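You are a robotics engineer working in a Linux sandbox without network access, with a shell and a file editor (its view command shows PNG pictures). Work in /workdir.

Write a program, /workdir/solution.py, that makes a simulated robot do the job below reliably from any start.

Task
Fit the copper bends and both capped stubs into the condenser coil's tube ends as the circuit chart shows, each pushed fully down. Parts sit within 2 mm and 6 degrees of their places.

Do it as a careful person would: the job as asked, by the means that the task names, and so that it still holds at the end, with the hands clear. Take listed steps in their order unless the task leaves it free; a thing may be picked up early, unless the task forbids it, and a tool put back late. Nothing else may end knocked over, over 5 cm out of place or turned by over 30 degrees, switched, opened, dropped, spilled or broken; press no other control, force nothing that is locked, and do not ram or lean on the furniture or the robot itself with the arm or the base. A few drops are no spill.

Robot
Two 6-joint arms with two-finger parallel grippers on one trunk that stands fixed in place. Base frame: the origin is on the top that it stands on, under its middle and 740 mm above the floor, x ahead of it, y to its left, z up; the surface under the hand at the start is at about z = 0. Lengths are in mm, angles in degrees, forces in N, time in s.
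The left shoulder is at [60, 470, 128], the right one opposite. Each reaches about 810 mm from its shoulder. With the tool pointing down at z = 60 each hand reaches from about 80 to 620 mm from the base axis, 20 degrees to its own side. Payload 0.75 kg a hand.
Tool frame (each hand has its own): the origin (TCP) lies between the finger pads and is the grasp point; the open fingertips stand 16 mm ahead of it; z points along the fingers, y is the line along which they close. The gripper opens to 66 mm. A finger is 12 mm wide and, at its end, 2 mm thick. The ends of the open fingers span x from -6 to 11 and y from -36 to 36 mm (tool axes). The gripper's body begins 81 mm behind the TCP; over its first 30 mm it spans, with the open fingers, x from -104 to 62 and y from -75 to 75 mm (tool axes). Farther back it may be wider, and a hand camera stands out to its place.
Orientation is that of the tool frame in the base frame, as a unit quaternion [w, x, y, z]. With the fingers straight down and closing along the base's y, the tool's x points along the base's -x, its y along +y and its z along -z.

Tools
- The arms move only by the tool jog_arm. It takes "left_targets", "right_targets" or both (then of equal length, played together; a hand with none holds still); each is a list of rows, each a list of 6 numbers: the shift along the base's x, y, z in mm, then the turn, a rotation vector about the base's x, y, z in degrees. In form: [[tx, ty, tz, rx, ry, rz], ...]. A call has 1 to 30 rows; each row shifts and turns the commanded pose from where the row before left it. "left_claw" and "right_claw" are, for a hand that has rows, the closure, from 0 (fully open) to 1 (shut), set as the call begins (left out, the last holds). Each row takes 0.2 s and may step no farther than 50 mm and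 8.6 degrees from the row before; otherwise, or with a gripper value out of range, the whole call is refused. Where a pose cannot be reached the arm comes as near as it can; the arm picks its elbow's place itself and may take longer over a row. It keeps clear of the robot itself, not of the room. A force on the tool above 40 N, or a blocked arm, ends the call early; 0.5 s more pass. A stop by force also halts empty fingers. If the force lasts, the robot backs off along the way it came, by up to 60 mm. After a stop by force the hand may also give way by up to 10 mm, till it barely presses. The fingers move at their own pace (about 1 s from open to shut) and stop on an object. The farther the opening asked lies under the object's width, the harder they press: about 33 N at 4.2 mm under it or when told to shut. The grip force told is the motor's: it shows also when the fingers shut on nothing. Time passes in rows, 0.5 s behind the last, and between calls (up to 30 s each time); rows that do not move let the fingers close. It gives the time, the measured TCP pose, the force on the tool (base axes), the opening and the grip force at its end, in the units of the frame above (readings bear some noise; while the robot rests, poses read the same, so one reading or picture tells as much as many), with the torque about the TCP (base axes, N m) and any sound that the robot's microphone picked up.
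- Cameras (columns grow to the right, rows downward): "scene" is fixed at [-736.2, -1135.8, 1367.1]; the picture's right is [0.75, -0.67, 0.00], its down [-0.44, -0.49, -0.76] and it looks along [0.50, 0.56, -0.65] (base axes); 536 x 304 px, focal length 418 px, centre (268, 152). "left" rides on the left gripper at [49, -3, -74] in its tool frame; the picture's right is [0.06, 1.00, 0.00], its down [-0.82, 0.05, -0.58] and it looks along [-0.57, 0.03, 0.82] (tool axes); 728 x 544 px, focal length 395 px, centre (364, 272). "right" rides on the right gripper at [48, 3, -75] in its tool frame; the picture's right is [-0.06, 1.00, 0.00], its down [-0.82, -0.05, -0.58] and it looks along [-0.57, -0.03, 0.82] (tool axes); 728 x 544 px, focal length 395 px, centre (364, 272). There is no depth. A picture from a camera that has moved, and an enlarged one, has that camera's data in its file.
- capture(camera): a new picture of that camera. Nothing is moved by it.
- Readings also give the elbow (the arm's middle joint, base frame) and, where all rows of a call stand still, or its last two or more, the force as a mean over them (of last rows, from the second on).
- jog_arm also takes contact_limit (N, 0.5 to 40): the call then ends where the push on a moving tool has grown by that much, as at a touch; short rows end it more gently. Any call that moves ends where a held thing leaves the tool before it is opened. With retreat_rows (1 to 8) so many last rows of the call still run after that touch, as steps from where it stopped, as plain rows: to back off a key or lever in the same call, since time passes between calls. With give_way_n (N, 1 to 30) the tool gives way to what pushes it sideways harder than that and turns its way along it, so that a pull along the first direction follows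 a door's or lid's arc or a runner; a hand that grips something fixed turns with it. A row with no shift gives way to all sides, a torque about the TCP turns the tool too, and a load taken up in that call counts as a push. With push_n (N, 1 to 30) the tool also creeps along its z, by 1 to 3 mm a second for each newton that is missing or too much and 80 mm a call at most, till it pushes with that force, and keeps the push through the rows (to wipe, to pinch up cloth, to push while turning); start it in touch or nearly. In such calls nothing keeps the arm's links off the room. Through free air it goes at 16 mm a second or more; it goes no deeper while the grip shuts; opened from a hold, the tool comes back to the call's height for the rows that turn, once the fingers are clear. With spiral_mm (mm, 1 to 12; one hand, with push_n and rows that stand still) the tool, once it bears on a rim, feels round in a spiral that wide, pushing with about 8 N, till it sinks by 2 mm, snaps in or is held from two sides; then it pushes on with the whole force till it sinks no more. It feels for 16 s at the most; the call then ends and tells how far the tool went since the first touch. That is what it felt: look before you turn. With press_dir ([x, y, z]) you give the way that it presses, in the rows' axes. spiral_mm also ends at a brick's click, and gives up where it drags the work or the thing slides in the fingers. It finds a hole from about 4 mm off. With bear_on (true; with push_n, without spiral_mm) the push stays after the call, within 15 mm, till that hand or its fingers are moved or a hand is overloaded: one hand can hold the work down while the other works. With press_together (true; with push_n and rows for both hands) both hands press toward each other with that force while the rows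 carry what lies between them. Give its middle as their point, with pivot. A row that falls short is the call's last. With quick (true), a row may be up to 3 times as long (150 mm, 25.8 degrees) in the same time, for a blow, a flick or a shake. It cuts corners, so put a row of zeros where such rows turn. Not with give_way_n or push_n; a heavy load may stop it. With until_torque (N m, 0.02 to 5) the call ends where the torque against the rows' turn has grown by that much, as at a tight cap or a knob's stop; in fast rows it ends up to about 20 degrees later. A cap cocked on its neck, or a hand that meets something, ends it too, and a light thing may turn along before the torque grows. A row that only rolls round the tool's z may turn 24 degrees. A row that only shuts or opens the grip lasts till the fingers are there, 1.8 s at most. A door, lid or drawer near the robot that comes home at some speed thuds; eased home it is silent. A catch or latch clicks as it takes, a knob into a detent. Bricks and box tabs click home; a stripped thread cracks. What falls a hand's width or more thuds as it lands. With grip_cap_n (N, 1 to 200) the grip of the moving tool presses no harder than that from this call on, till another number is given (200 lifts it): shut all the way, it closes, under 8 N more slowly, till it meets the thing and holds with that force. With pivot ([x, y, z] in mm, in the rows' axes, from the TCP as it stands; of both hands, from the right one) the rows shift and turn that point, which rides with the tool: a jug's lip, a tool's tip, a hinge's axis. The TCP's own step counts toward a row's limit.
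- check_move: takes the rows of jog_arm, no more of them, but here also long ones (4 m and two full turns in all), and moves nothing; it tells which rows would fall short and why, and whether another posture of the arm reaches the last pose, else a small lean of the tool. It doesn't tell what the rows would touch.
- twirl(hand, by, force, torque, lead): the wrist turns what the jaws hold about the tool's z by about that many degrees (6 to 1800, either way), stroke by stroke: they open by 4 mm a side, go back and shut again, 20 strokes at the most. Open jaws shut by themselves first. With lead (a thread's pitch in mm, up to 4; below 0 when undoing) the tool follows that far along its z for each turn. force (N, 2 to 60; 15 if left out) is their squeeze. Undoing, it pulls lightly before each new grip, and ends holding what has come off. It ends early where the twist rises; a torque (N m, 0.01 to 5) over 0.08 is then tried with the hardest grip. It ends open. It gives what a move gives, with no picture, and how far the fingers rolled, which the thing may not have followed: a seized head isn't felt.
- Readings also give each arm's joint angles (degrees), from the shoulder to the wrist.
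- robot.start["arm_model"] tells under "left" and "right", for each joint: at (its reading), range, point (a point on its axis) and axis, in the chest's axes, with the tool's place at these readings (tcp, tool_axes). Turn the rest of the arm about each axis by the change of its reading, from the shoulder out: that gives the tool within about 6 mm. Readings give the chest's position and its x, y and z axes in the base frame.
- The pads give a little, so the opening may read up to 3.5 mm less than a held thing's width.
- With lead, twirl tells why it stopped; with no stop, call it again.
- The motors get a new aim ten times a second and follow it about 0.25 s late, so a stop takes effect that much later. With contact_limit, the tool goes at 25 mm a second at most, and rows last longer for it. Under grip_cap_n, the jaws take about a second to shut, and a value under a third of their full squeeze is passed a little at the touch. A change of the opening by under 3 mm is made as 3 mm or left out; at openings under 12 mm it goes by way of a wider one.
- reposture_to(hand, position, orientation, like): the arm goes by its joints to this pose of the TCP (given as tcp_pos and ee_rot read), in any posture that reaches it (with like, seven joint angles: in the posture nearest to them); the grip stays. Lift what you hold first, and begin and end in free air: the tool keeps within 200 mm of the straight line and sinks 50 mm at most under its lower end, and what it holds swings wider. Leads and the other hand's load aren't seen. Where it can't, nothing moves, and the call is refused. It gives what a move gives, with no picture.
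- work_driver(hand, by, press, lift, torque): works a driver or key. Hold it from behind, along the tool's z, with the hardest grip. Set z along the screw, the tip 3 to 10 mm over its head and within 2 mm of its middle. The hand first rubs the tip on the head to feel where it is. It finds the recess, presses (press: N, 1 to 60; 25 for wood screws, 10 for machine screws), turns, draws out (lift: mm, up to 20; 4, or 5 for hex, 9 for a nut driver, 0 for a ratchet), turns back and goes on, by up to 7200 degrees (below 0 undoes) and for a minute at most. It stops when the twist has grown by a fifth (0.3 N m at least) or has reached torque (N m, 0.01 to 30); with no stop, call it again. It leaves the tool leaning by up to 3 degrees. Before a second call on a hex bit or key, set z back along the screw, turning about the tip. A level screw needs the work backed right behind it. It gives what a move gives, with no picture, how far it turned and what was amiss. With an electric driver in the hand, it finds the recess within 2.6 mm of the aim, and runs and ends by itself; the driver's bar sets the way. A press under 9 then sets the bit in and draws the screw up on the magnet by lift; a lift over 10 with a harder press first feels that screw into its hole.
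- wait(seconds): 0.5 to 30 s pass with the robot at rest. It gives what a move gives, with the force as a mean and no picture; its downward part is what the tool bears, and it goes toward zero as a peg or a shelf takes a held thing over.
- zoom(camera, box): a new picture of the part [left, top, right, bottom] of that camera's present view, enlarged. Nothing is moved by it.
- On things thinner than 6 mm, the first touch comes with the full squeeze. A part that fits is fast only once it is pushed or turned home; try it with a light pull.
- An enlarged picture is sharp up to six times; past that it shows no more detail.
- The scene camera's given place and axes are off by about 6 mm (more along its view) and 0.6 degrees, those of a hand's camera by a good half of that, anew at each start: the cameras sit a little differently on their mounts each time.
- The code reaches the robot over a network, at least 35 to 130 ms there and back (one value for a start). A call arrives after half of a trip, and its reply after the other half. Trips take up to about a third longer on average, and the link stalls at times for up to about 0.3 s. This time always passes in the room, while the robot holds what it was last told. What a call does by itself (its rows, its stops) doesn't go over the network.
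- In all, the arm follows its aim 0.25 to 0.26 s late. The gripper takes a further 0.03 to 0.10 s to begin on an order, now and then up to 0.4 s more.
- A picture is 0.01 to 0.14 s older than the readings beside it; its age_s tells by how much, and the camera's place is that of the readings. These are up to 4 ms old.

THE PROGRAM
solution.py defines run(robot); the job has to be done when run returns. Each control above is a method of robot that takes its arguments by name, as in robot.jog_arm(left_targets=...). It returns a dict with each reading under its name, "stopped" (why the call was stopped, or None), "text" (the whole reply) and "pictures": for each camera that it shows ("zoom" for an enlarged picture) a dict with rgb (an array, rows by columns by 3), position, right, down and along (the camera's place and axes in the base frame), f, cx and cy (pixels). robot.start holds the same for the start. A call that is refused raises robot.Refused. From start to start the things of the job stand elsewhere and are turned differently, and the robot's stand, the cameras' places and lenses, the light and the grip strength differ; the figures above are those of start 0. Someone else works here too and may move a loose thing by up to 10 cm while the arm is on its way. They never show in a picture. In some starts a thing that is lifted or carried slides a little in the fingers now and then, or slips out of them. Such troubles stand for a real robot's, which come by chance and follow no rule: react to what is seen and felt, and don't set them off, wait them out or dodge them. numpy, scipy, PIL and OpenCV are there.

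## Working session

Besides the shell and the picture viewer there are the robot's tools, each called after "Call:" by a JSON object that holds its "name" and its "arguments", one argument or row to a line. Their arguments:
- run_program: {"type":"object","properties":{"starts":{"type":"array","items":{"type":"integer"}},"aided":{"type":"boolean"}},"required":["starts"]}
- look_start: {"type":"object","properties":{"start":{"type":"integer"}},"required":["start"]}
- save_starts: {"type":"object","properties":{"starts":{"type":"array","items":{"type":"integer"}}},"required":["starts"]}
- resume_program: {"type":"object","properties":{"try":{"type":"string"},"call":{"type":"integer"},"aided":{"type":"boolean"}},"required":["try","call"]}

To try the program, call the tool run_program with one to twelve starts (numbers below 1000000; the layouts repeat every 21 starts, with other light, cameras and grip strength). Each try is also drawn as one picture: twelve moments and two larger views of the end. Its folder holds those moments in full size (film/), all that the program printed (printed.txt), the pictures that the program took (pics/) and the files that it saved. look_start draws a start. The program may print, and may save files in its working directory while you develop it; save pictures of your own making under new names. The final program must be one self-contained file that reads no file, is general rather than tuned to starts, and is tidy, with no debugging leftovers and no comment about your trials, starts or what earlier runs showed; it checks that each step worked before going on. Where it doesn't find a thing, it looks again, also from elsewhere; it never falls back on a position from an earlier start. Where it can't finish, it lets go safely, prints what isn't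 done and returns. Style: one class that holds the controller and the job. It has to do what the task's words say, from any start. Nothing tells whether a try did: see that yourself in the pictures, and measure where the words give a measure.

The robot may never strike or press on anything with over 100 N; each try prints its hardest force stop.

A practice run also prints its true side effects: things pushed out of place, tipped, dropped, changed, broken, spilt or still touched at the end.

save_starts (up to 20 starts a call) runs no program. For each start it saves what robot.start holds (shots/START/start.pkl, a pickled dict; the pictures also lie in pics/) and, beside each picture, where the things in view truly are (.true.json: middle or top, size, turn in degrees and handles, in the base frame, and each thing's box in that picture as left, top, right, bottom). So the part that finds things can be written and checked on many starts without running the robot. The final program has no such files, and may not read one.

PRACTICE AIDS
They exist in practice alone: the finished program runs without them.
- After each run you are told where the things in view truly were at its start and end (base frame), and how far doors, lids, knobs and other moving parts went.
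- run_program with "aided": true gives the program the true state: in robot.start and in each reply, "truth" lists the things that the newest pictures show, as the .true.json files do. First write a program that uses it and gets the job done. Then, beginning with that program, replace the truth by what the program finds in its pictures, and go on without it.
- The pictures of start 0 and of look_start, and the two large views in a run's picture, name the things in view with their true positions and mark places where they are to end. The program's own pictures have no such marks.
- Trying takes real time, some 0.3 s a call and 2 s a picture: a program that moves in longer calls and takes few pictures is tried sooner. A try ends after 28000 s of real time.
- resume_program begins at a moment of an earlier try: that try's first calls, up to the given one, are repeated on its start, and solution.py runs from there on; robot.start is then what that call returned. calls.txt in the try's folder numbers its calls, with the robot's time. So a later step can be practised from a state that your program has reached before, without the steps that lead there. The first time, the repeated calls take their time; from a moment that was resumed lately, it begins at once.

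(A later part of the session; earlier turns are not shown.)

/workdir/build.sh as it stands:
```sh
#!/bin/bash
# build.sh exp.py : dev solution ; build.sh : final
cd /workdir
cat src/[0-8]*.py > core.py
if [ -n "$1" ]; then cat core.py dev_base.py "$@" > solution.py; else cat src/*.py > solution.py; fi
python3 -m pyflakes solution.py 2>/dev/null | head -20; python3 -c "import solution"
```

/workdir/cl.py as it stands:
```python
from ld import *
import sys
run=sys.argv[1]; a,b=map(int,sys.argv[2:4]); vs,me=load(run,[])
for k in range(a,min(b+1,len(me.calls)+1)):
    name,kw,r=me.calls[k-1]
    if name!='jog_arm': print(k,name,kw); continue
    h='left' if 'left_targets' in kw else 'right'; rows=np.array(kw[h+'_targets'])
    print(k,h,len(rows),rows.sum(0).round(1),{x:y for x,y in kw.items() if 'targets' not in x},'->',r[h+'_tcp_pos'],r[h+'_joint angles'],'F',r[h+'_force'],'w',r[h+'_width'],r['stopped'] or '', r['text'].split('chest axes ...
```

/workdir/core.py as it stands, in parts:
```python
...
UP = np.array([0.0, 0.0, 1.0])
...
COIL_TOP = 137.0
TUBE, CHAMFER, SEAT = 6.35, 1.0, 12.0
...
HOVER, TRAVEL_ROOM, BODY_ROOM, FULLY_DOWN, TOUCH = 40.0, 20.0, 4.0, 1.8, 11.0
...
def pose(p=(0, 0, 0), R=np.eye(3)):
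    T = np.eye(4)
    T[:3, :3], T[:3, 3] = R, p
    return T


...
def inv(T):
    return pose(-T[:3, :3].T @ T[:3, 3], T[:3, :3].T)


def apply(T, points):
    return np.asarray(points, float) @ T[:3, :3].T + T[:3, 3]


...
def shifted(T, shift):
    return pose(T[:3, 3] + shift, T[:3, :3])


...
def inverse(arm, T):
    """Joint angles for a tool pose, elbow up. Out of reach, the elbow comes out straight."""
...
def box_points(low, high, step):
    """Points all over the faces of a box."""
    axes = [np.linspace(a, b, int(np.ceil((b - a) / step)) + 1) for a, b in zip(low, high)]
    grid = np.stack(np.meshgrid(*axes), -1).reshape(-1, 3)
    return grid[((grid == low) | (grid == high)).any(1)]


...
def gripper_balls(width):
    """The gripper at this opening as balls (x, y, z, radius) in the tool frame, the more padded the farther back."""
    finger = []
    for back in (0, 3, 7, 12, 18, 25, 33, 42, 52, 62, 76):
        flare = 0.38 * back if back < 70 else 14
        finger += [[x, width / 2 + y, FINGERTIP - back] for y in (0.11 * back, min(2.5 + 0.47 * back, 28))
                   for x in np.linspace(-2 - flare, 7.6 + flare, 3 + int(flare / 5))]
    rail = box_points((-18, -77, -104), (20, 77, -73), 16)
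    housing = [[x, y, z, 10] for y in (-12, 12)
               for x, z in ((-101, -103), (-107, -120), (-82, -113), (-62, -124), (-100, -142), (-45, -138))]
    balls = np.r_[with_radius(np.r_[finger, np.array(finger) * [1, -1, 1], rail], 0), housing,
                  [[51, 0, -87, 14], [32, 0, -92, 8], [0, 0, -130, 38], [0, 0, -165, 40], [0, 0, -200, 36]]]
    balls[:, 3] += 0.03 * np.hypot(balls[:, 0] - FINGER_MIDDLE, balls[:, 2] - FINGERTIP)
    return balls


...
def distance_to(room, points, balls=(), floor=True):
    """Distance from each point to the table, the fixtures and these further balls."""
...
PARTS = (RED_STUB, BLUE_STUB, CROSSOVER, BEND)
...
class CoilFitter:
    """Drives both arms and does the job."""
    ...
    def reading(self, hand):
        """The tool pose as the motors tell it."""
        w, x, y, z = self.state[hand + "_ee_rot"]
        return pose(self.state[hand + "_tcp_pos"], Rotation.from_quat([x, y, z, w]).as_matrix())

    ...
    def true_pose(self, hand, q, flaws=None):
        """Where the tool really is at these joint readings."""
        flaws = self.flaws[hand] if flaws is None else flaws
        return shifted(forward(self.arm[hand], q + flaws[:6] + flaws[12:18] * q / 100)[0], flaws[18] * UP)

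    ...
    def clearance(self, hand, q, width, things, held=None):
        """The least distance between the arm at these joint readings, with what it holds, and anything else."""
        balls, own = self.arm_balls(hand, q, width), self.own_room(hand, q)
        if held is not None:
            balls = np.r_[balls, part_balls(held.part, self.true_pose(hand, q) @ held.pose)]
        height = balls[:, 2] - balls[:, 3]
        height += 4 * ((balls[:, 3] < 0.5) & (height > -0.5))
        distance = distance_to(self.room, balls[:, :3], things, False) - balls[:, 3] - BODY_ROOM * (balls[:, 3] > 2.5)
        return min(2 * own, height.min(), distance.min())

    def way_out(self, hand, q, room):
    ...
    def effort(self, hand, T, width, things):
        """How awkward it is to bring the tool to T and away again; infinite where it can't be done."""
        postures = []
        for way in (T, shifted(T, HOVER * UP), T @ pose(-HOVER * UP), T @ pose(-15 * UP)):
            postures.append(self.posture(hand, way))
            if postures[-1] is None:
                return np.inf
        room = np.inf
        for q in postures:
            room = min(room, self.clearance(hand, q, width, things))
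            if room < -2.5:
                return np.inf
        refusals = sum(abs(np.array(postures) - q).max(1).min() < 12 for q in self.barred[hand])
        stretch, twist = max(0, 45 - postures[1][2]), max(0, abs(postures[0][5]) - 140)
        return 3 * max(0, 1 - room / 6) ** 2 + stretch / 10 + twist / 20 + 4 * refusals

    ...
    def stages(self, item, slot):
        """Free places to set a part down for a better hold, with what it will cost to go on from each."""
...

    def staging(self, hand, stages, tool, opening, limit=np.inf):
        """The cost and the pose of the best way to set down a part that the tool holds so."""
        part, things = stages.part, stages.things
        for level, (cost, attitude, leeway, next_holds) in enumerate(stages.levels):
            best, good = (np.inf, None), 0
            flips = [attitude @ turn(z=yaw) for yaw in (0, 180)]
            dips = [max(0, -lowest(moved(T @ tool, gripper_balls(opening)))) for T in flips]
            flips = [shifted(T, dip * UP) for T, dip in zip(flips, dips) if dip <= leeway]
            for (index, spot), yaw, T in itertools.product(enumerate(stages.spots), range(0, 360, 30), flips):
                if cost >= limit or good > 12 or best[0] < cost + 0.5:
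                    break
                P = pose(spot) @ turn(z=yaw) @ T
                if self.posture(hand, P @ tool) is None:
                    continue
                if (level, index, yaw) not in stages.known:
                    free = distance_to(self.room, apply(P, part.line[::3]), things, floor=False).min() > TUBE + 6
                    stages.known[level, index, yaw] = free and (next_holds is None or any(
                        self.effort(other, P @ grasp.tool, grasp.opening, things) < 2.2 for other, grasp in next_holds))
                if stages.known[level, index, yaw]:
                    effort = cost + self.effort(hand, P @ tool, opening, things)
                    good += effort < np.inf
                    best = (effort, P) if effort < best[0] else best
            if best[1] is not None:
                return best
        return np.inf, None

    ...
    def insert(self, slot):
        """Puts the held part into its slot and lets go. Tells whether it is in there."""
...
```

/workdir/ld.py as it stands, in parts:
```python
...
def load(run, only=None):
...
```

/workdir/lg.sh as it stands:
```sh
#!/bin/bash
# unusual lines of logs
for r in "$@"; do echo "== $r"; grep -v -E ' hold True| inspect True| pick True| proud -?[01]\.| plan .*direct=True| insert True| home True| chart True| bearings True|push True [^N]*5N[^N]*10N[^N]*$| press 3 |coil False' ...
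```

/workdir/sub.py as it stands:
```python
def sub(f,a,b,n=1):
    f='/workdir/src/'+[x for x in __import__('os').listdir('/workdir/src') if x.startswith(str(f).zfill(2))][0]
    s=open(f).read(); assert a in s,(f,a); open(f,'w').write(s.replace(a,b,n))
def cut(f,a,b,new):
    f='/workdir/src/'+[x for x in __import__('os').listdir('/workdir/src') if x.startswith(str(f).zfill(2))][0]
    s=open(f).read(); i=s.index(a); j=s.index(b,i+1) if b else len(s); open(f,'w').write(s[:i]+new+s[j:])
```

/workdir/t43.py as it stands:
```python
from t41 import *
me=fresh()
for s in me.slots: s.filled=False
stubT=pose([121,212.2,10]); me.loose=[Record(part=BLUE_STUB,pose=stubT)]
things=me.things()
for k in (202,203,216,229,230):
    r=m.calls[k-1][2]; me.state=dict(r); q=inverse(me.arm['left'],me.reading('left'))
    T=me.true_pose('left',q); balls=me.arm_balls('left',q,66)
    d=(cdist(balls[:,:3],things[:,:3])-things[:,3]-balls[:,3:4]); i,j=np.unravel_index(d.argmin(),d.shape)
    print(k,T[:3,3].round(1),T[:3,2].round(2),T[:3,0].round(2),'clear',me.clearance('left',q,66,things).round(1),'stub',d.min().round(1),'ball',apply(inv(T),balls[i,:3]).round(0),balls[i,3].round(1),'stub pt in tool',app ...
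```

Call:
{"name": "run_program", "arguments": {
  "starts": [205,226,247,218,239,213],
  "aided": true
}}

```text
start 205: the program ran to its end; ended at 1000 s after 563 calls; force stops 0; side effects: none; picture: runs/026_start205/film.png
truly, at the start (base frame, mm): short copper bend middle [129.0, -236.0, 32.0], turned -108.0 degrees; short copper bend middle [118.0, -160.0, 32.0], turned -139.0 degrees; short copper bend middle [54.0, -72.0, 22.0], turned -83.0 degrees; short copper bend middle [-34.0, 102.0, 22.0], turned 55.0 degrees; short copper bend middle [28.0, 154.0, 22.0], turned 73.0 degrees; short copper bend middle [198.0, -421.0, 22.0], turned 70.0 degrees; short copper bend middle [183.0, -64.0, 6.0], turned 158.0 degrees; short copper bend middle [1.0, -242.0, 22.0], turned 32.0 degrees; tall copper crossover middle [164.0, -308.0, 43.0], turned -90.0 degrees; blue outlet stub middle [116.0, 210.0, 42.0], turned -90.0 degrees; red inlet stub middle [116.0, -310.0, 42.0], turned -90.0 degrees; leaflet middle [476.0, 416.0, 133.0], turned -71.0 degrees; circuit chart middle [478.0, -505.0, 133.0], turned -106.0 degrees
truly, at the end (base frame, mm): short copper bend middle [296.0, -136.0, 147.0], turned 90.0 degrees; short copper bend middle [280.0, -69.0, 147.0], turned 150.0 degrees; short copper bend middle [264.0, 35.0, 147.0], turned -90.0 degrees; short copper bend middle [296.0, 55.0, 147.0], turned 90.0 degrees; short copper bend middle [280.0, 103.0, 147.0], turned -150.0 degrees; short copper bend middle [280.0, -203.0, 147.0], turned -150.0 degrees; short copper bend middle [280.0, -12.0, 147.0], turned -150.0 degrees; short copper bend middle [264.0, -155.0, 147.0], turned -90.0 degrees; tall copper crossover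 middle [280.0, -69.0, 158.0], turned -120.0 degrees; blue outlet stub middle [263.0, 131.0, 157.0], turned 150.0 degrees; red inlet stub middle [296.0, -231.0, 157.0], turned 0.0 degrees; leaflet middle [476.0, 416.0, 133.0], turned -71.0 degrees; circuit chart middle [478.0, -505.0, 133.0], turned -106.0 degrees

start 226: the program ran to its end; ended at 1021 s after 574 calls; force stops 1, the hardest at 41 N; side effects: none; picture: runs/026_start226/film.png
truly, at the start (base frame, mm): short copper bend middle [129.0, -236.0, 32.0], turned -108.0 degrees; short copper bend middle [118.0, -160.0, 32.0], turned -139.0 degrees; short copper bend middle [-34.0, 102.0, 22.0], turned 55.0 degrees; short copper bend middle [28.0, 154.0, 22.0], turned 73.0 degrees; short copper bend middle [198.0, -421.0, 22.0], turned 70.0 degrees; short copper bend middle [183.0, -64.0, 6.0], turned 158.0 degrees; short copper bend middle [1.0, -242.0, 22.0], turned 32.0 degrees; tall copper crossover middle [164.0, -308.0, 43.0], turned -90.0 degrees; blue outlet stub middle [116.0, 210.0, 42.0], turned -90.0 degrees; red inlet stub middle [116.0, -310.0, 42.0], turned -90.0 degrees; circuit chart middle [478.0, -505.0, 133.0], turned -106.0 degrees; leaflet middle [476.0, 416.0, 133.0], turned -71.0 degrees
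truly, at the end (base frame, mm): short copper bend middle [296.0, -136.0, 147.0], turned 90.0 degrees; short copper bend middle [280.0, -69.0, 147.0], turned 150.0 degrees; short copper bend middle [264.0, 36.0, 147.0], turned -90.0 degrees; short copper bend middle [296.0, 55.0, 147.0], turned 90.0 degrees; short copper bend middle [280.0, 103.0, 147.0], turned -150.0 degrees; short copper bend middle [280.0, -203.0, 147.0], turned -150.0 degrees; short copper bend middle [280.0, -12.0, 147.0], turned 30.0 degrees; short copper bend middle [263.0, -155.0, 147.0], turned -90.0 degrees; tall copper crossover middle [280.0, -69.0, 158.0], turned -120.0 degrees; blue outlet stub middle [263.0, 131.0, 157.0], turned -22.0 degrees; red inlet stub middle [296.0, -231.0, 157.0], turned 0.0 degrees; leaflet middle [476.0, 416.0, 133.0], turned -71.0 degrees; circuit chart middle [478.0, -505.0, 133.0], turned -106.0 degrees
No short bend was taken up; looking again.

start 247: the program ran to its end; ended at 945 s after 573 calls; force stops 0; side effects: none; picture: runs/026_start247/film.png
truly, at the start (base frame, mm): short copper bend middle [129.0, -236.0, 32.0], turned -108.0 degrees; short copper bend middle [118.0, -160.0, 32.0], turned -139.0 degrees; short copper bend middle [54.0, -72.0, 22.0], turned -83.0 degrees; short copper bend middle [-34.0, 102.0, 22.0], turned 55.0 degrees; short copper bend middle [28.0, 154.0, 22.0], turned 73.0 degrees; short copper bend middle [198.0, -421.0, 22.0], turned 70.0 degrees; short copper bend middle [183.0, -64.0, 6.0], turned 158.0 degrees; short copper bend middle [1.0, -242.0, 22.0], turned 32.0 degrees; tall copper crossover middle [164.0, -308.0, 43.0], turned -90.0 degrees; red inlet stub middle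 [116.0, -310.0, 42.0], turned -90.0 degrees; leaflet middle [476.0, 416.0, 133.0], turned -71.0 degrees; circuit chart middle [478.0, -505.0, 133.0], turned -106.0 degrees
truly, at the end (base frame, mm): short copper bend middle [296.0, -136.0, 147.0], turned 90.0 degrees; short copper bend middle [280.0, -69.0, 147.0], turned 150.0 degrees; short copper bend middle [264.0, 35.0, 147.0], turned -90.0 degrees; short copper bend middle [296.0, 55.0, 147.0], turned 90.0 degrees; short copper bend middle [280.0, 102.0, 147.0], turned -150.0 degrees; short copper bend middle [280.0, -202.0, 147.0], turned -150.0 degrees; short copper bend middle [280.0, -12.0, 147.0], turned 30.0 degrees; short copper bend middle [263.0, -155.0, 147.0], turned 90.0 degrees; tall copper crossover middle [280.0, -69.0, 158.0], turned -120.0 degrees; blue outlet stub middle [264.0, 131.0, 157.0], turned 152.0 degrees; red inlet stub middle [296.0, -231.0, 157.0], turned 81.0 degrees; leaflet middle [476.0, 416.0, 133.0], turned -71.0 degrees; circuit chart middle [478.0, -505.0, 133.0], turned -106.0 degrees
No short bend was taken up; looking again.
No short bend was taken up; looking again.

start 218: the program ran to its end; ended at 1192 s after 661 calls; force stops 0; side effects: none; picture: runs/026_start218/film.png
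truly, at the start (base frame, mm): short copper bend middle [11.0, 278.0, 22.0], turned 62.0 degrees; short copper bend middle [65.0, 136.0, 6.0], turned -99.0 degrees; short copper bend middle [163.0, 191.0, 32.0], turned -143.0 degrees; short copper bend middle [246.0, -401.0, 22.0], turned -131.0 degrees; short copper bend middle [87.0, -219.0, 27.0], turned 17.0 degrees; short copper bend middle [37.0, -131.0, 22.0], turned -19.0 degrees; short copper bend middle [157.0, -2.0, 10.0], turned 18.0 degrees; tall copper crossover middle [164.0, -258.0, 43.0], turned -90.0 degrees; blue outlet stub middle [116.0, 260.0, 42.0], turned -90.0 degrees; red inlet stub middle [116.0, -260.0, 42.0], turned -90.0 degrees; leaflet middle [477.0, 476.0, 133.0], turned -73.0 degrees; circuit chart middle [478.0, -455.0, 133.0], turned -106.0 degrees
truly, at the end (base frame, mm): short copper bend middle [280.0, 152.0, 147.0], turned -150.0 degrees; short copper bend middle [263.0, 86.0, 147.0], turned 90.0 degrees; short copper bend middle [296.0, 105.0, 147.0], turned 90.0 degrees; short copper bend middle [280.0, -152.0, 147.0], turned 30.0 degrees; short copper bend middle [264.0, -105.0, 147.0], turned -90.0 degrees; short copper bend middle [297.0, -86.0, 147.0], turned 90.0 degrees; short copper bend middle [280.0, -19.0, 147.0], turned -30.0 degrees; short copper bend middle [280.0, 38.0, 147.0], turned -150.0 degrees; tall copper crossover middle [280.0, -19.0, 158.0], turned -120.0 degrees; blue outlet stub middle [263.0, 181.0, 157.0], turned 151.0 degrees; red inlet stub middle [296.0, -181.0, 157.0], turned -106.0 degrees; leaflet middle [477.0, 476.0, 133.0], turned -73.0 degrees; circuit chart middle [478.0, -455.0, 133.0], turned -106.0 degrees

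start 239: the program ran to its end; ended at 998 s after 594 calls; force stops 0; side effects: none; picture: runs/026_start239/film.png
truly, at the start (base frame, mm): short copper bend middle [11.0, 278.0, 22.0], turned 62.0 degrees; short copper bend middle [65.0, 136.0, 6.0], turned -99.0 degrees; short copper bend middle [163.0, 191.0, 32.0], turned -143.0 degrees; short copper bend middle [246.0, -401.0, 22.0], turned -131.0 degrees; short copper bend middle [87.0, -219.0, 27.0], turned 17.0 degrees; short copper bend middle [157.0, -2.0, 10.0], turned 18.0 degrees; tall copper crossover middle [164.0, -258.0, 43.0], turned -90.0 degrees; blue outlet stub middle [116.0, 260.0, 42.0], turned -90.0 degrees; red inlet stub middle [116.0, -260.0, 42.0], turned -90.0 degrees; circuit chart middle [478.0, -455.0, 133.0], turned -106.0 degrees; leaflet middle [477.0, 476.0, 133.0], turned -73.0 degrees
truly, at the end (base frame, mm): short copper bend middle [280.0, 153.0, 147.0], turned -150.0 degrees; short copper bend middle [280.0, -153.0, 147.0], turned 30.0 degrees; short copper bend middle [297.0, 105.0, 147.0], turned 90.0 degrees; short copper bend middle [264.0, 86.0, 147.0], turned 90.0 degrees; short copper bend middle [264.0, -105.0, 147.0], turned -90.0 degrees; short copper bend middle [296.0, -86.0, 147.0], turned 90.0 degrees; short copper bend middle [280.0, -19.0, 147.0], turned -30.0 degrees; short copper bend middle [280.0, 38.0, 147.0], turned -150.0 degrees; tall copper crossover middle [280.0, -19.0, 158.0], turned -120.0 degrees; blue outlet stub middle [263.0, 181.0, 157.0], turned -75.0 degrees; red inlet stub middle [296.0, -181.0, 157.0], turned 75.0 degrees; leaflet middle [477.0, 476.0, 133.0], turned -73.0 degrees; circuit chart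 middle [478.0, -455.0, 133.0], turned -106.0 degrees

start 213: the program ran to its end; ended at 1091 s after 658 calls; force stops 0; side effects: none; picture: runs/026_start213/film.png
truly, at the start (base frame, mm): short copper bend middle [248.0, 395.0, 22.0], turned 2.0 degrees; short copper bend middle [207.0, 3.0, 22.0], turned 177.0 degrees; short copper bend middle [219.0, 91.0, 6.0], turned 23.0 degrees; short copper bend middle [63.0, -173.0, 6.0], turned 131.0 degrees; short copper bend middle [215.0, -215.0, 22.0], turned -50.0 degrees; short copper bend middle [60.0, 98.0, 22.0], turned 179.0 degrees; short copper bend middle [213.0, -387.0, 22.0], turned -144.0 degrees; short copper bend middle [188.0, -129.0, 27.0], turned 63.0 degrees; tall copper crossover middle [164.0, -258.0, 43.0], turned -90.0 degrees; red inlet stub middle [116.0, -260.0, 42.0], turned -90.0 degrees; leaflet middle [484.0, 451.0, 133.0], turned -76.0 degrees; circuit chart middle [469.0, -467.0, 133.0], turned -111.0 degrees
truly, at the end (base frame, mm): short copper bend middle [280.0, 153.0, 147.0], turned 30.0 degrees; short copper bend middle [280.0, 38.0, 147.0], turned -150.0 degrees; short copper bend middle [263.0, 86.0, 147.0], turned 90.0 degrees; short copper bend middle [296.0, -86.0, 147.0], turned -90.0 degrees; short copper bend middle [264.0, -105.0, 147.0], turned 90.0 degrees; short copper bend middle [296.0, 105.0, 147.0], turned 90.0 degrees; short copper bend middle [280.0, -153.0, 147.0], turned -150.0 degrees; short copper bend middle [280.0, -19.0, 147.0], turned 150.0 degrees; tall copper crossover middle [280.0, -19.0, 158.0], turned -120.0 degrees; blue outlet stub middle [263.0, 181.0, 157.0], turned 59.0 degrees; red inlet stub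 middle [296.0, -181.0, 157.0], turned -150.0 degrees; circuit chart middle [469.0, -467.0, 133.0], turned -111.0 degrees; leaflet middle [484.0, 451.0, 133.0], turned -76.0 degrees
The short bend slipped out of the fingers; looking for it.
The crossover slipped out of the fingers; looking for it.
No red stub was taken up; looking again.
```

```bash
cd /workdir; W=200 ./lg.sh 026_start205 026_start226 026_start247 026_start218 026_start239 026_start213
```

```text
== 026_start205
48 110s survey missing 0
172 320s plan (13, 4) 25.5 left g4.0 w13 direct=False 3s
197 370s put_down short[31.3, 167.3, 6.8]y89t90
201 373s plan (13, 4) 23.0 left g2.5 w51 direct=False 4s
224 415s put_down short[10.8, 171.5, 6.5]y30t90
228 418s plan (13, 4) 9.4 right g2.5 w51 direct=False 4s
253 470s put_down short[-12.1, 219.3, 22.1]y-150t2
563 1000s END []
== 026_start226
49 121s survey missing 0
174 331s plan (13, 4) 25.5 left g4.0 w13 direct=False 2s
196 375s put_down short[31.9, 169.6, 6.7]y90t90
200 378s plan (13, 4) 12.5 left g2.5 w51 direct=False 3s
205 STOP stopped in row 5 (left hand): the force on the tool passed its limit at 41 N (the readings are from after the stop); the commanded pose is now the mea
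205 396s  REACH FAILED left [46.7, 171.4, 29.0] [-11.1, -6.2, 17.2, 2.5, 1.4, 3.6]
207 399s pick False short[34.9, 172.0, 7.3]y88t93 v204 n1 [(210, 0.98)] best[(210, 0.98)] w 62.8 False
211 401s plan (13, 4) 23.6 left g2.5 w51 direct=False 3s
217 420s  REACH FAILED left [14.9, 170.5, 16.6] [-4.1, 1.4, 1.5, -0.2, -0.8, -0.1]
230 440s put_down short[8.2, 170.9, 6.8]y30t90
234 445s plan (13, 4) 11.2 right g2.5 w51 direct=False 4s
260 496s put_down short[-13.1, 199.1, 22.2]y-150t2
290 558s  push True [0.5, 1.5, 14.7] 5N[1.5, 0.4, 10.1]F8 6N[0.5, -0.4, 9.5]F13 7N[0.2, -0.3, 7.1]F17 10N[-0.7, -2.6, -4.6]F18 10N[-0.7, -2.4, -4.6]F10
409 752s  push True [0.9, 0.2, 14.0] 5N[1.2, -0.7, 6.0]F5 6N[0.9, 0.4, -2.6]F7 10N[1.0, 0.8, -3.5]F15
574 1021s END []
== 026_start247
45 99s survey missing 0
169 294s plan (13, 4) 25.6 left g4.0 w13 direct=False 2s
190 335s put_down short[29.3, 171.1, 6.5]y90t90
194 338s plan (13, 4) 12.6 left g2.5 w51 direct=False 3s
202 358s  REACH FAILED left [32.5, 175.4, 15.2] [2.7, -4.9, 8.2, -0.3, 0.1, 1.9]
204 360s pick False short[32.1, 175.4, 7.3]y89t93 v198 n1 [(210, 0.97)] best[(210, 0.97)] w 63.0 False
208 364s plan (13, 4) 19.5 left g2.5 w51 direct=False 3s
215 376s  REACH FAILED left [32.4, 175.8, 15.2] [1.5, -6.6, 9.7, -0.2, 0.1, 2.2]
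217 379s pick False short[32.0, 175.8, 7.4]y89t94 v211 n1 [(209, 0.96)] best[(209, 0.96)] w 63.0 False
221 381s plan (13, 4) 23.4 left g2.5 w51 direct=False 4s
239 414s put_down short[7.7, 172.9, 6.5]y89t90
243 416s plan (13, 4) 12.6 left g2.5 w51 direct=False 4s
264 452s put_down short[-13.0, 172.4, 21.6]y30t0
267 461s  ADDED blue [154.0, 192.3, 17.8]y60t90 0.67 
404 683s  push True [-1.1, -2.2, 14.0] 5N[-0.2, -2.2, 11.5]F13 6N[1.1, -0.7, -0.1]F5 10N[1.1, -0.8, -0.1]F15
496 824s  REMOVED blue [154.0, 192.3, 17.8]y60t90 
573 945s END []
== 026_start218
60 144s survey missing 1
144 274s plan (2, 3) 9.5 left g2.5 w51 direct=False 4s
163 320s put_down short[25.3, 176.8, 21.6]y30t0
207 385s plan (13, 4) 27.2 right g5.6 w13 direct=False 3s
226 426s put_down short[8.7, -197.9, 6.4]y150t90
230 430s plan (13, 4) 11.0 right g2.5 w51 direct=False 5s
249 468s put_down short[9.6, -196.4, 21.6]y120t1
431 776s survey missing 1
458 828s survey missing 1
486 890s  ADDED short[330.8, 82.4, 21.5]y110t0 0.7 TRUE[331.0, 80.0, 22.0]y-71t0
486 890s survey missing 0
490 894s plan (18, 9) 12.2 left g5.5 w13 direct=False 3s
507 939s put_down short[28.3, 176.9, 21.6]y-90t0
661 1192s END []
== 026_start239
53 123s  REMOVED short[63.5, 139.5, 6.4]y-96t90 TRUE[65.0, 136.0, 6.0]y-99t91
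59 135s survey missing 1
138 258s plan (2, 3) 12.2 left g5.5 w13 direct=False 3s
160 306s put_down short[290.9, 332.4, 21.8]y-149t1
205 373s plan (13, 4) 26.5 right g5.6 w13 direct=False 3s
224 414s put_down short[7.9, -198.1, 6.4]y150t90
228 418s plan (13, 4) 10.4 right g2.5 w51 direct=False 6s
249 457s put_down short[-14.6, -218.9, 21.9]y121t1
407 695s  ADDED short[66.7, 142.6, 6.4]y-96t90 0.41 TRUE[65.0, 136.0, 6.0]y-99t91
407 695s survey missing 0
412 706s plan (18, 9) 13.6 left g2.5 w51 direct=False 4s
417 722s  REACH FAILED left [68.2, 140.9, 16.4] [-7.6, 1.8, 0.5, 0.0, -0.3, -0.9]
431 745s put_down short[26.4, 175.9, 21.7]y90t0
594 998s END []
== 026_start213
43 100s survey missing 0
120 220s plan (2, 3) 31.3 left g5.5 w13 direct=False 1s
135 244s  hold False [-8.1, -0.9, -4.2, -2.4, -32.4, 2.2] v135 n48 [None] best[(60, 0.66)] short[214.7, 90.4, 44.2]y-170t95 TRUE[214.0, 91.0, 39.0]y1t86
143 261s put_down short[8.8, 199.7, 6.6]y-150t90
147 266s plan (2, 3) 9.3 left g2.5 w51 direct=False 4s
152 280s  REACH FAILED left [10.0, 194.0, 18.9] [-3.5, 1.6, 2.0, -0.2, -0.2, -1.0]
169 308s put_down short[8.1, 171.5, 6.9]y91t90
173 312s plan (2, 3) 13.5 left g2.5 w51 direct=False 4s
195 350s put_down short[7.7, 175.7, 21.6]y120t1
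316 533s plan (16, 17) 13.1 right g2.5 w51 direct=False 5s
333 STOP stopped in row 20 (right hand): the held thing left the tool; the commanded pose is now the measured one
333 567s  TRAVEL FAILED right [19.4, -181.6, 56.2] [16.9, 7.0, 2.7, 26.4, 15.6, -30.1]
333 567s put_down short[63.9, -172.0, 7.3]y-49t91
333 567s DROPPED at [45.4, -166.3, 43.4]
337 574s  ADDED short[29.0, -129.1, 6.3]y0t90 0.63 TRUE[29.0, -131.0, 6.0]y-180t91
337 574s after drop missing 0
341 577s plan (16, 17) 24.5 right g4.0 w13 direct=False 3s
358 604s put_down short[29.4, -171.8, 6.6]y60t90
362 608s plan (16, 17) 13.9 right g2.5 w51 direct=False 3s
381 643s put_down short[6.2, -175.4, 21.7]y60t0
504 STOP stopped in row 5 (right hand): the held thing left the tool; the commanded pose is now the measured one
504 838s insert False (14, 6)
504 838s DROPPED at [165.6, -257.3, 48.7]
508 842s  ADDED short[144.2, -277.0, 37.3]y-60t15 0.65 TRUE[142.0, -265.0, 43.0]y-63t16
508 842s after drop missing 1
536 900s survey missing 1
580 971s pick False red s[116.6, -260.5, 42.2]y-0t0 v580 n1 [(66, 0.56)] best[(66, 0.56)] w 29.9 False
619 1031s  REMOVED short[144.6, -275.9, 31.5]y120t0 TRUE[149.0, -262.0, 43.0]y-62t0
619 1031s  ADDED cross[145.3, -256.5, 52.0]y120t15 0.72 TRUE[149.0, -262.0, 43.0]y-62t0
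619 1031s survey missing 0
658 1090s END []
```

```bash
cd /workdir; cat > t45.py <<'E'
from ld import *
for run,ks in (('026_start226',(204,205)),('026_start247',(199,200,201,202,212,213,214,215)),('024_start205',(202,203,216,229))):
    vs,m=load(run,[])
    me=CoilFitter.__new__(CoilFitter); me.__dict__.update(vars(m))
    top=apply(me.coil,np.array([-164,260,74-COIL_TOP])); 
    for k in ks:
        name,kw,r=m.calls[k-1]
        if name!='jog_arm': continue
        me.state=dict(r); q=inverse(me.arm['left'],me.reading('left')); T=me.true_pose('left',q)
        t=[x['centre'] for v in vs if abs(v.n-k)<12 for x in v.state.get('truth') or [] if 'blue' in x['name']][:1]
        print(run,k,T[:3,3].round(1),'F',r['left_force'],'top',top.round(0),'in tool',apply(inv(T),top).round(0),t)
E
python3 t45.py; python3 cl.py 026_start226 203 207 | cut -c1-200; ls tmp/*.png | head -30
```

```text
026_start226 205 [ 35.4 165.1  46.3] F [-2.6, 3.2, 1.0] top [119. 213.  74.] in tool [-48.  46. -75.] [[116.0, 210.0, 42.0]]
026_start247 199 [ 44.2 175.9  24.5] F [1.3, -1.1, 3.8] top [118. 213.  74.] in tool [-23.  40. -85.] [[116.0, 210.0, 42.0]]
026_start247 200 [ 43.3 176.1  23.6] F [2.9, -5.6, -3.3] top [118. 213.  74.] in tool [-24.  39. -86.] [[116.0, 210.0, 42.0]]
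026_start247 201 [ 43.8 174.5  27.8] F [1.0, -4.4, -5.5] top [118. 213.  74.] in tool [-26.  40. -83.] [[116.0, 210.0, 42.0]]
026_start247 202 [ 35.2 170.3  23.5] F [4.3, -6.1, 23.9] top [118. 213.  74.] in tool [-30.  42. -93.] [[116.0, 210.0, 42.0]]
026_start247 212 [ 42.9 177.5  28.3] F [1.7, 0.4, 3.8] top [118. 213.  74.] in tool [-26.  37. -83.] [[116.0, 210.0, 42.0]]
026_start247 213 [ 43.3 177.1  27.4] F [-0.7, 2.5, 1.3] top [118. 213.  74.] in tool [-26.  38. -84.] [[116.0, 210.0, 42.0]]
026_start247 214 [ 44.  175.1  28.3] F [2.1, -3.1, -4.7] top [118. 213.  74.] in tool [-25.  40. -83.] [[116.0, 210.0, 42.0]]
026_start247 215 [ 34. 169.  25.] F [2.0, -4.2, 26.2] top [118. 213.  74.] in tool [-32.  42. -93.] [[116.0, 210.0, 42.0]]
024_start205 202 [ 45.1 171.6  26.1] F [2.2, -1.4, 2.8] top [120. 212.  74.] in tool [-26.  43. -84.] [[116.0, 210.0, 42.0]]
024_start205 203 [ 36.9 165.4  21.7] F [4.8, -4.9, 28.2] top [120. 212.  74.] in tool [-31.  46. -93.] [[116.0, 210.0, 42.0]]
024_start205 216 [ 34.7 166.6  22.4] F [2.3, -4.1, 19.9] top [120. 212.  74.] in tool [-33.  45. -95.] [[116.0, 210.0, 42.0]]
024_start205 229 [ 34.  172.4  16.7] F [1.2, -1.4, 3.7] top [120. 212.  74.] in tool [-27.  42. -99.] [[116.0, 210.0, 42.0]]
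203 left 10 [  3.6  -2.2 -48.3  18.2   3.7  28.3] {} -> [54.6, 166.3, 55.6] [67.8, 10.4, 0.0, 123.0, 39.6, 70.7, 44.9] F [0.2, -1.5, 16.0] w 62.8  : [[1.0, 0.0, 0.0001], [0.0, 1.0, 0.0001], [-0.0001, 
204 zoom {'camera': 'left', 'box': [207, 77, 526, 314]}
205 left 5 [-11.2   1.  -23.8  -2.    0.   -1.2] {} -> [33.7, 161.7, 50.2] [70.6, 10.6, 0.0, 124.8, 43.4, 67.7, 46.2] F [-2.6, 3.2, 1.0] w 62.8 stopped in row 5 (left hand): the force on the tool pass
206 left 1 [0. 0. 0. 0. 0. 0.] {'left_claw': 0.045454545454545414} -> [33.8, 161.6, 50.4] [70.6, 10.6, 0.0, 124.7, 43.4, 67.8, 46.4] F [-2.1, 2.4, 1.5] w 62.8  stops so far: 1, the hardest at 41 N
207 left 5 [27.5 -2.  33.8 -0.7 -0.3 -0.1] {} -> [61.2, 160.3, 78.0] [66.3, 8.4, 0.0, 120.8, 39.9, 74.3, 47.3] F [-0.7, -1.6, -7.6] w 62.8  stops so far: 1, the hardest at 41 N
tmp/a.png
tmp/b.png
tmp/m1.png
tmp/m2.png
tmp/o.png
tmp/o1.png
tmp/r139s.png
tmp/r152c.png
tmp/r158b.png
tmp/r163c.png
tmp/r163r.png
tmp/w.png
```

```bash
cd /workdir; cp solution.py tmp/dev_026.py; cat > solution.py <<'E'
import numpy as np
def run(robot):
    s=robot.start; p=s["pictures"]["scene"] if "scene" in s["pictures"] else robot.capture(camera="scene")["pictures"]["scene"]
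    d=np.array([100,190,60])-p["position"]; z=d@p["along"]; u=p["cx"]+p["f"]*(d@p["right"])/z; v=p["cy"]+p["f"]*(d@p["down"])/z
    robot.zoom(camera="scene", box=[int(u-50),int(v-32),int(u+50),int(v+25)])
    p=robot.capture(camera="right")["pictures"]["right"]
    robot.zoom(camera="right", box=[380,430,540,544])
E
```

```text
(no output)
```

Call:
{"name": "resume_program", "arguments": {
  "try": "026_start247",
  "call": 215,
  "aided": true
}}

```text
start 247: the program ran to its end; ended at 377 s after 4 calls; force stops 0; side effects: cc outlet is still touched; picture: runs/027_start247/film.png
truly, at the start (base frame, mm): short copper bend middle [129.0, -236.0, 32.0], turned -108.0 degrees; short copper bend middle [118.0, -160.0, 32.0], turned -139.0 degrees; short copper bend middle [54.0, -72.0, 22.0], turned -83.0 degrees; short copper bend middle [-34.0, 102.0, 22.0], turned 55.0 degrees; short copper bend middle [28.0, 154.0, 22.0], turned 73.0 degrees; short copper bend middle [198.0, -421.0, 22.0], turned 70.0 degrees; short copper bend middle [183.0, -64.0, 6.0], turned 158.0 degrees; short copper bend middle [1.0, -242.0, 22.0], turned 32.0 degrees; tall copper crossover middle [164.0, -308.0, 43.0], turned -90.0 degrees; red inlet stub middle [116.0, -310.0, 42.0], turned -90.0 degrees; leaflet middle [476.0, 416.0, 133.0], turned -71.0 degrees; circuit chart middle [478.0, -505.0, 133.0], turned -106.0 degrees
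truly, at the end (base frame, mm): short copper bend middle [129.0, -236.0, 32.0], turned -108.0 degrees; short copper bend middle [118.0, -160.0, 32.0], turned -139.0 degrees; short copper bend middle [264.0, 35.0, 147.0], turned -90.0 degrees; short copper bend middle [296.0, 55.0, 147.0], turned 90.0 degrees; short copper bend middle [280.0, 102.0, 147.0], turned -150.0 degrees; short copper bend middle [198.0, -421.0, 22.0], turned 70.0 degrees; short copper bend middle [31.0, 174.0, 6.0], turned 89.0 degrees; short copper bend middle [1.0, -242.0, 22.0], turned 32.0 degrees; tall copper crossover middle [164.0, -308.0, 43.0], turned -90.0 degrees; blue outlet stub middle [119.0, 207.0, 42.0], turned -88.0 degrees; red inlet stub middle [116.0, -310.0, 42.0], turned -90.0 degrees; circuit chart middle [478.0, -505.0, 133.0], turned -106.0 degrees
```

```bash
cd /workdir; python3 -c "
import cv2,glob,numpy as np
fs=sorted(glob.glob('runs/027_start247/pics/*zoom.png')); print(fs)
ims=[cv2.imread(f) for f in fs]; ims=[cv2.resize(i,(700,int(700*i.shape[0]/i.shape[1]))) for i in ims]
ims=[np.clip(255*(i/255.)**0.55,0,255).astype(np.uint8) for i in ims]
cv2.imwrite('tmp/a.png',np.vstack(ims))"
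```

```text
['runs/027_start247/pics/254_zoom.png', 'runs/027_start247/pics/256_zoom.png']
```

View /workdir/tmp/a.png

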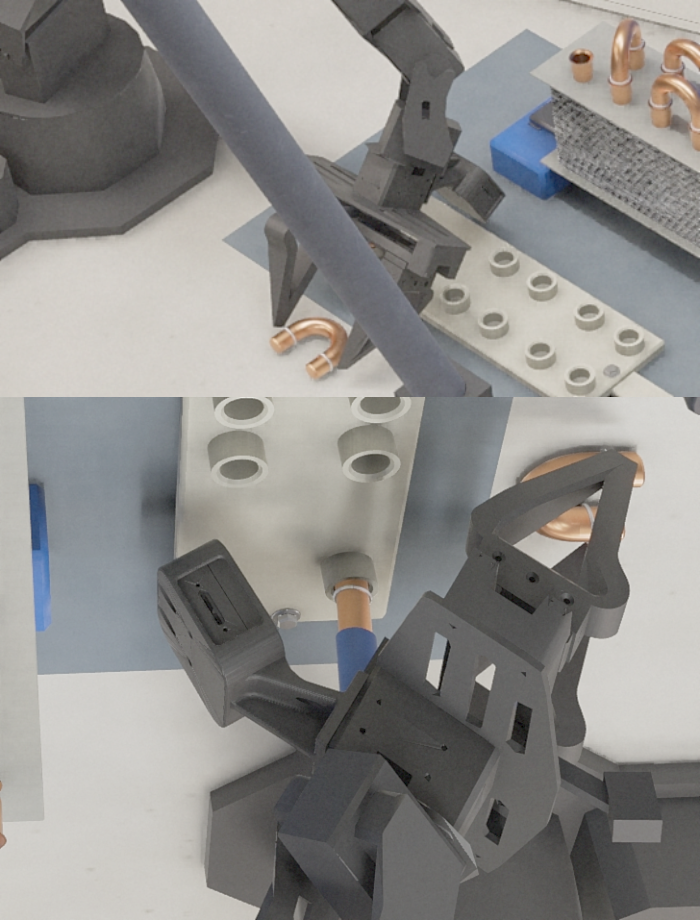

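```bash
cd /workdir; cat > p3.py <<'E'
from sub import *
sub(30,"for back in (0, 3, 7, 12, 18, 25, 33, 42, 52, 62, 76):\n        flare = 0.38 * back if back < 70 else 14","for back in (0, 3, 7, 12, 18, 25, 33, 42, 52, 62, 70, 80):\n        flare = 0.38 * back if back < 75 else 16")
sub(30,"box_points((-18, -77, -104), (20, 77, -73), 16)","box_points((-23, -77, -104), (24, 77, -73), 16)")
sub(40,"        distance = distance_to(self.room, balls[:, :3], things, False) - balls[:, 3] - BODY_ROOM * (balls[:, 3] > 2.5)\n        return min(2 * own, height.min(), distance.min())\n",
"        padding = balls[:, 3] + np.minimum(balls[:, 3], BODY_ROOM)\n        return min(2 * own, height.min(), (distance_to(self.room, balls[:, :3], things, False) - padding).min())\n")
sub(60,"for way in (T, shifted(T, HOVER * UP), T @ pose(-HOVER * UP), T @ pose(-15 * UP)):","for way in [T, shifted(T, HOVER * UP)] + [T @ pose(-HOVER * share * UP) for share in (1, 0.67, 0.33)]:")
cut(60,"                if (level, index, yaw) not in stages.known:","            if best[1] is not None:","""                if (level, index, yaw) not in stages.known:
                    stages.known[level, index, yaw] = self.retaking(part, P, next_holds, things)
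                if stages.known[level, index, yaw] < 2.2:
                    effort = cost + stages.known[level, index, yaw] + self.effort(hand, P @ tool, opening, things)
                    good += effort < np.inf
                    best = (effort, P) if effort < best[0] else best
""")
sub(60,"best[0] < cost + 0.5:","best[0] < cost + 1:")
sub(60,"    def staging(self,",'''    def retaking(self, part, T, holds, things):
        """The effort of taking a part up from T by one of these hands and grasps; infinite if it can't rest there."""
        if distance_to(self.room, apply(T, part.line[::3]), things, floor=False).min() < TUBE + 6:
            return np.inf
        least = np.inf if holds is not None else 0
        for hand, grasp in holds or ():
            if least > 0.5:
                least = min(least, self.effort(hand, T @ grasp.tool, grasp.opening, things))
        return least

    def staging(self,''')
E
PYTHONPATH=. python3 p3.py; ./build.sh e5.py; python3 -c "
from core import *
for p in PARTS: print(p.name,len(p.grasps),sum(g.raises for g in p.grasps),len([g for g in p.grasps if g.straight]))
import sys; sys.path.insert(0,'tmp'); import core_before as b
for p in b.PARTS: print(p.name,len(p.grasps),sum(g.raises for g in p.grasps),len([g for g in p.grasps if g.straight]))
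print(len(gripper_balls(66)),len(b.gripper_balls(66)))
"; python3 t43.py; time timeout 550 python3 t44.py core > tmp/mc_b.txt; paste tmp/mc_a.txt <(awk '{print $(NF-1),$NF}' tmp/mc_b.txt) | awk '{a=$(NF-3);b=$(NF-1); if (b-a>0.8 || a-b>0.8 || b=="inf") print}'; wc -l tmp/mc_?.txt; grep -c inf tmp/mc_?.txt
```

```text
red stub 564 24 84
blue stub 564 24 84
crossover 2092 14 30
short bend 1800 6 30
red stub 564 24 84
blue stub 564 24 84
crossover 2092 14 30
short bend 1800 6 30
363 327
202 [ 45.1 171.6  26.1] [-0.65  0.03 -0.76] [-0.76 -0.    0.65] clear -6.0 stub -2.7 ball [-23.  46. -88.] 3.2 stub pt in tool [-28.  43. -83.] top [-27.  43. -84.]
203 [ 36.9 165.4  21.7] [-0.65  0.   -0.76] [-0.76 -0.04  0.65] clear -3.1 stub 0.2 ball [-23.  46. -88.] 3.2 stub pt in tool [-33.  46. -93.] top [-32.  46. -94.]
216 [ 34.7 166.6  22.4] [-0.64 -0.01 -0.77] [-0.77  0.    0.64] clear -1.3 stub 2.0 ball [-23.  46. -89.] 3.2 stub pt in tool [-35.  45. -94.] top [-34.  45. -95.]
229 [ 34.  172.4  16.7] [-0.66  0.01 -0.75] [-0.75  0.01  0.66] clear -5.8 stub -2.1 ball [ -23.   46. -104.] 3.7 stub pt in tool [-29.  42. -98.] top [ -28.   42. -100.]
230 [ 33.9 172.   16.2] [-0.66  0.01 -0.75] [-0.75  0.02  0.66] clear -6.8 stub -3.1 ball [ -23.   46. -104.] 3.7 stub pt in tool [-28.  42. -99.] top [ -27.   42. -100.]
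8 k2 [  50. -330.] lie 11.4 False	13.8 False
9 k6 [ 400. -175.] stand 4.0 True	5.9 True
15 k5 [ 400. -202.] stand 3.8 True	5.6 True
24 k7 [348. -35.] stand 3.5 True	4.6 True
30 k7 [380. 255.] stand 12.0 False	13.5 False
57 k3 [ 372. -209.] stand 6.0 True	10.2 False
66 k3 [ 388. -200.] lie 26.4 False	29.4 False
69 k1 [ 326. -290.] lie 24.5 False	25.3 False
72 k7 [348. 155.] lie 26.6 False	29.0 False
79 k0 [ -48. -270.] lie 9.2 False	10.0 False
81 k2 [ 349. -161.] stand 8.9 False	9.8 False
84 k3 [ 367. -173.] lie 24.1 False	25.5 False
  51 tmp/mc_a.txt
  51 tmp/mc_b.txt
 102 total
tmp/mc_a.txt:0
tmp/mc_b.txt:0
real	0m56.754s
user	0m56.443s
sys	0m0.488s
```

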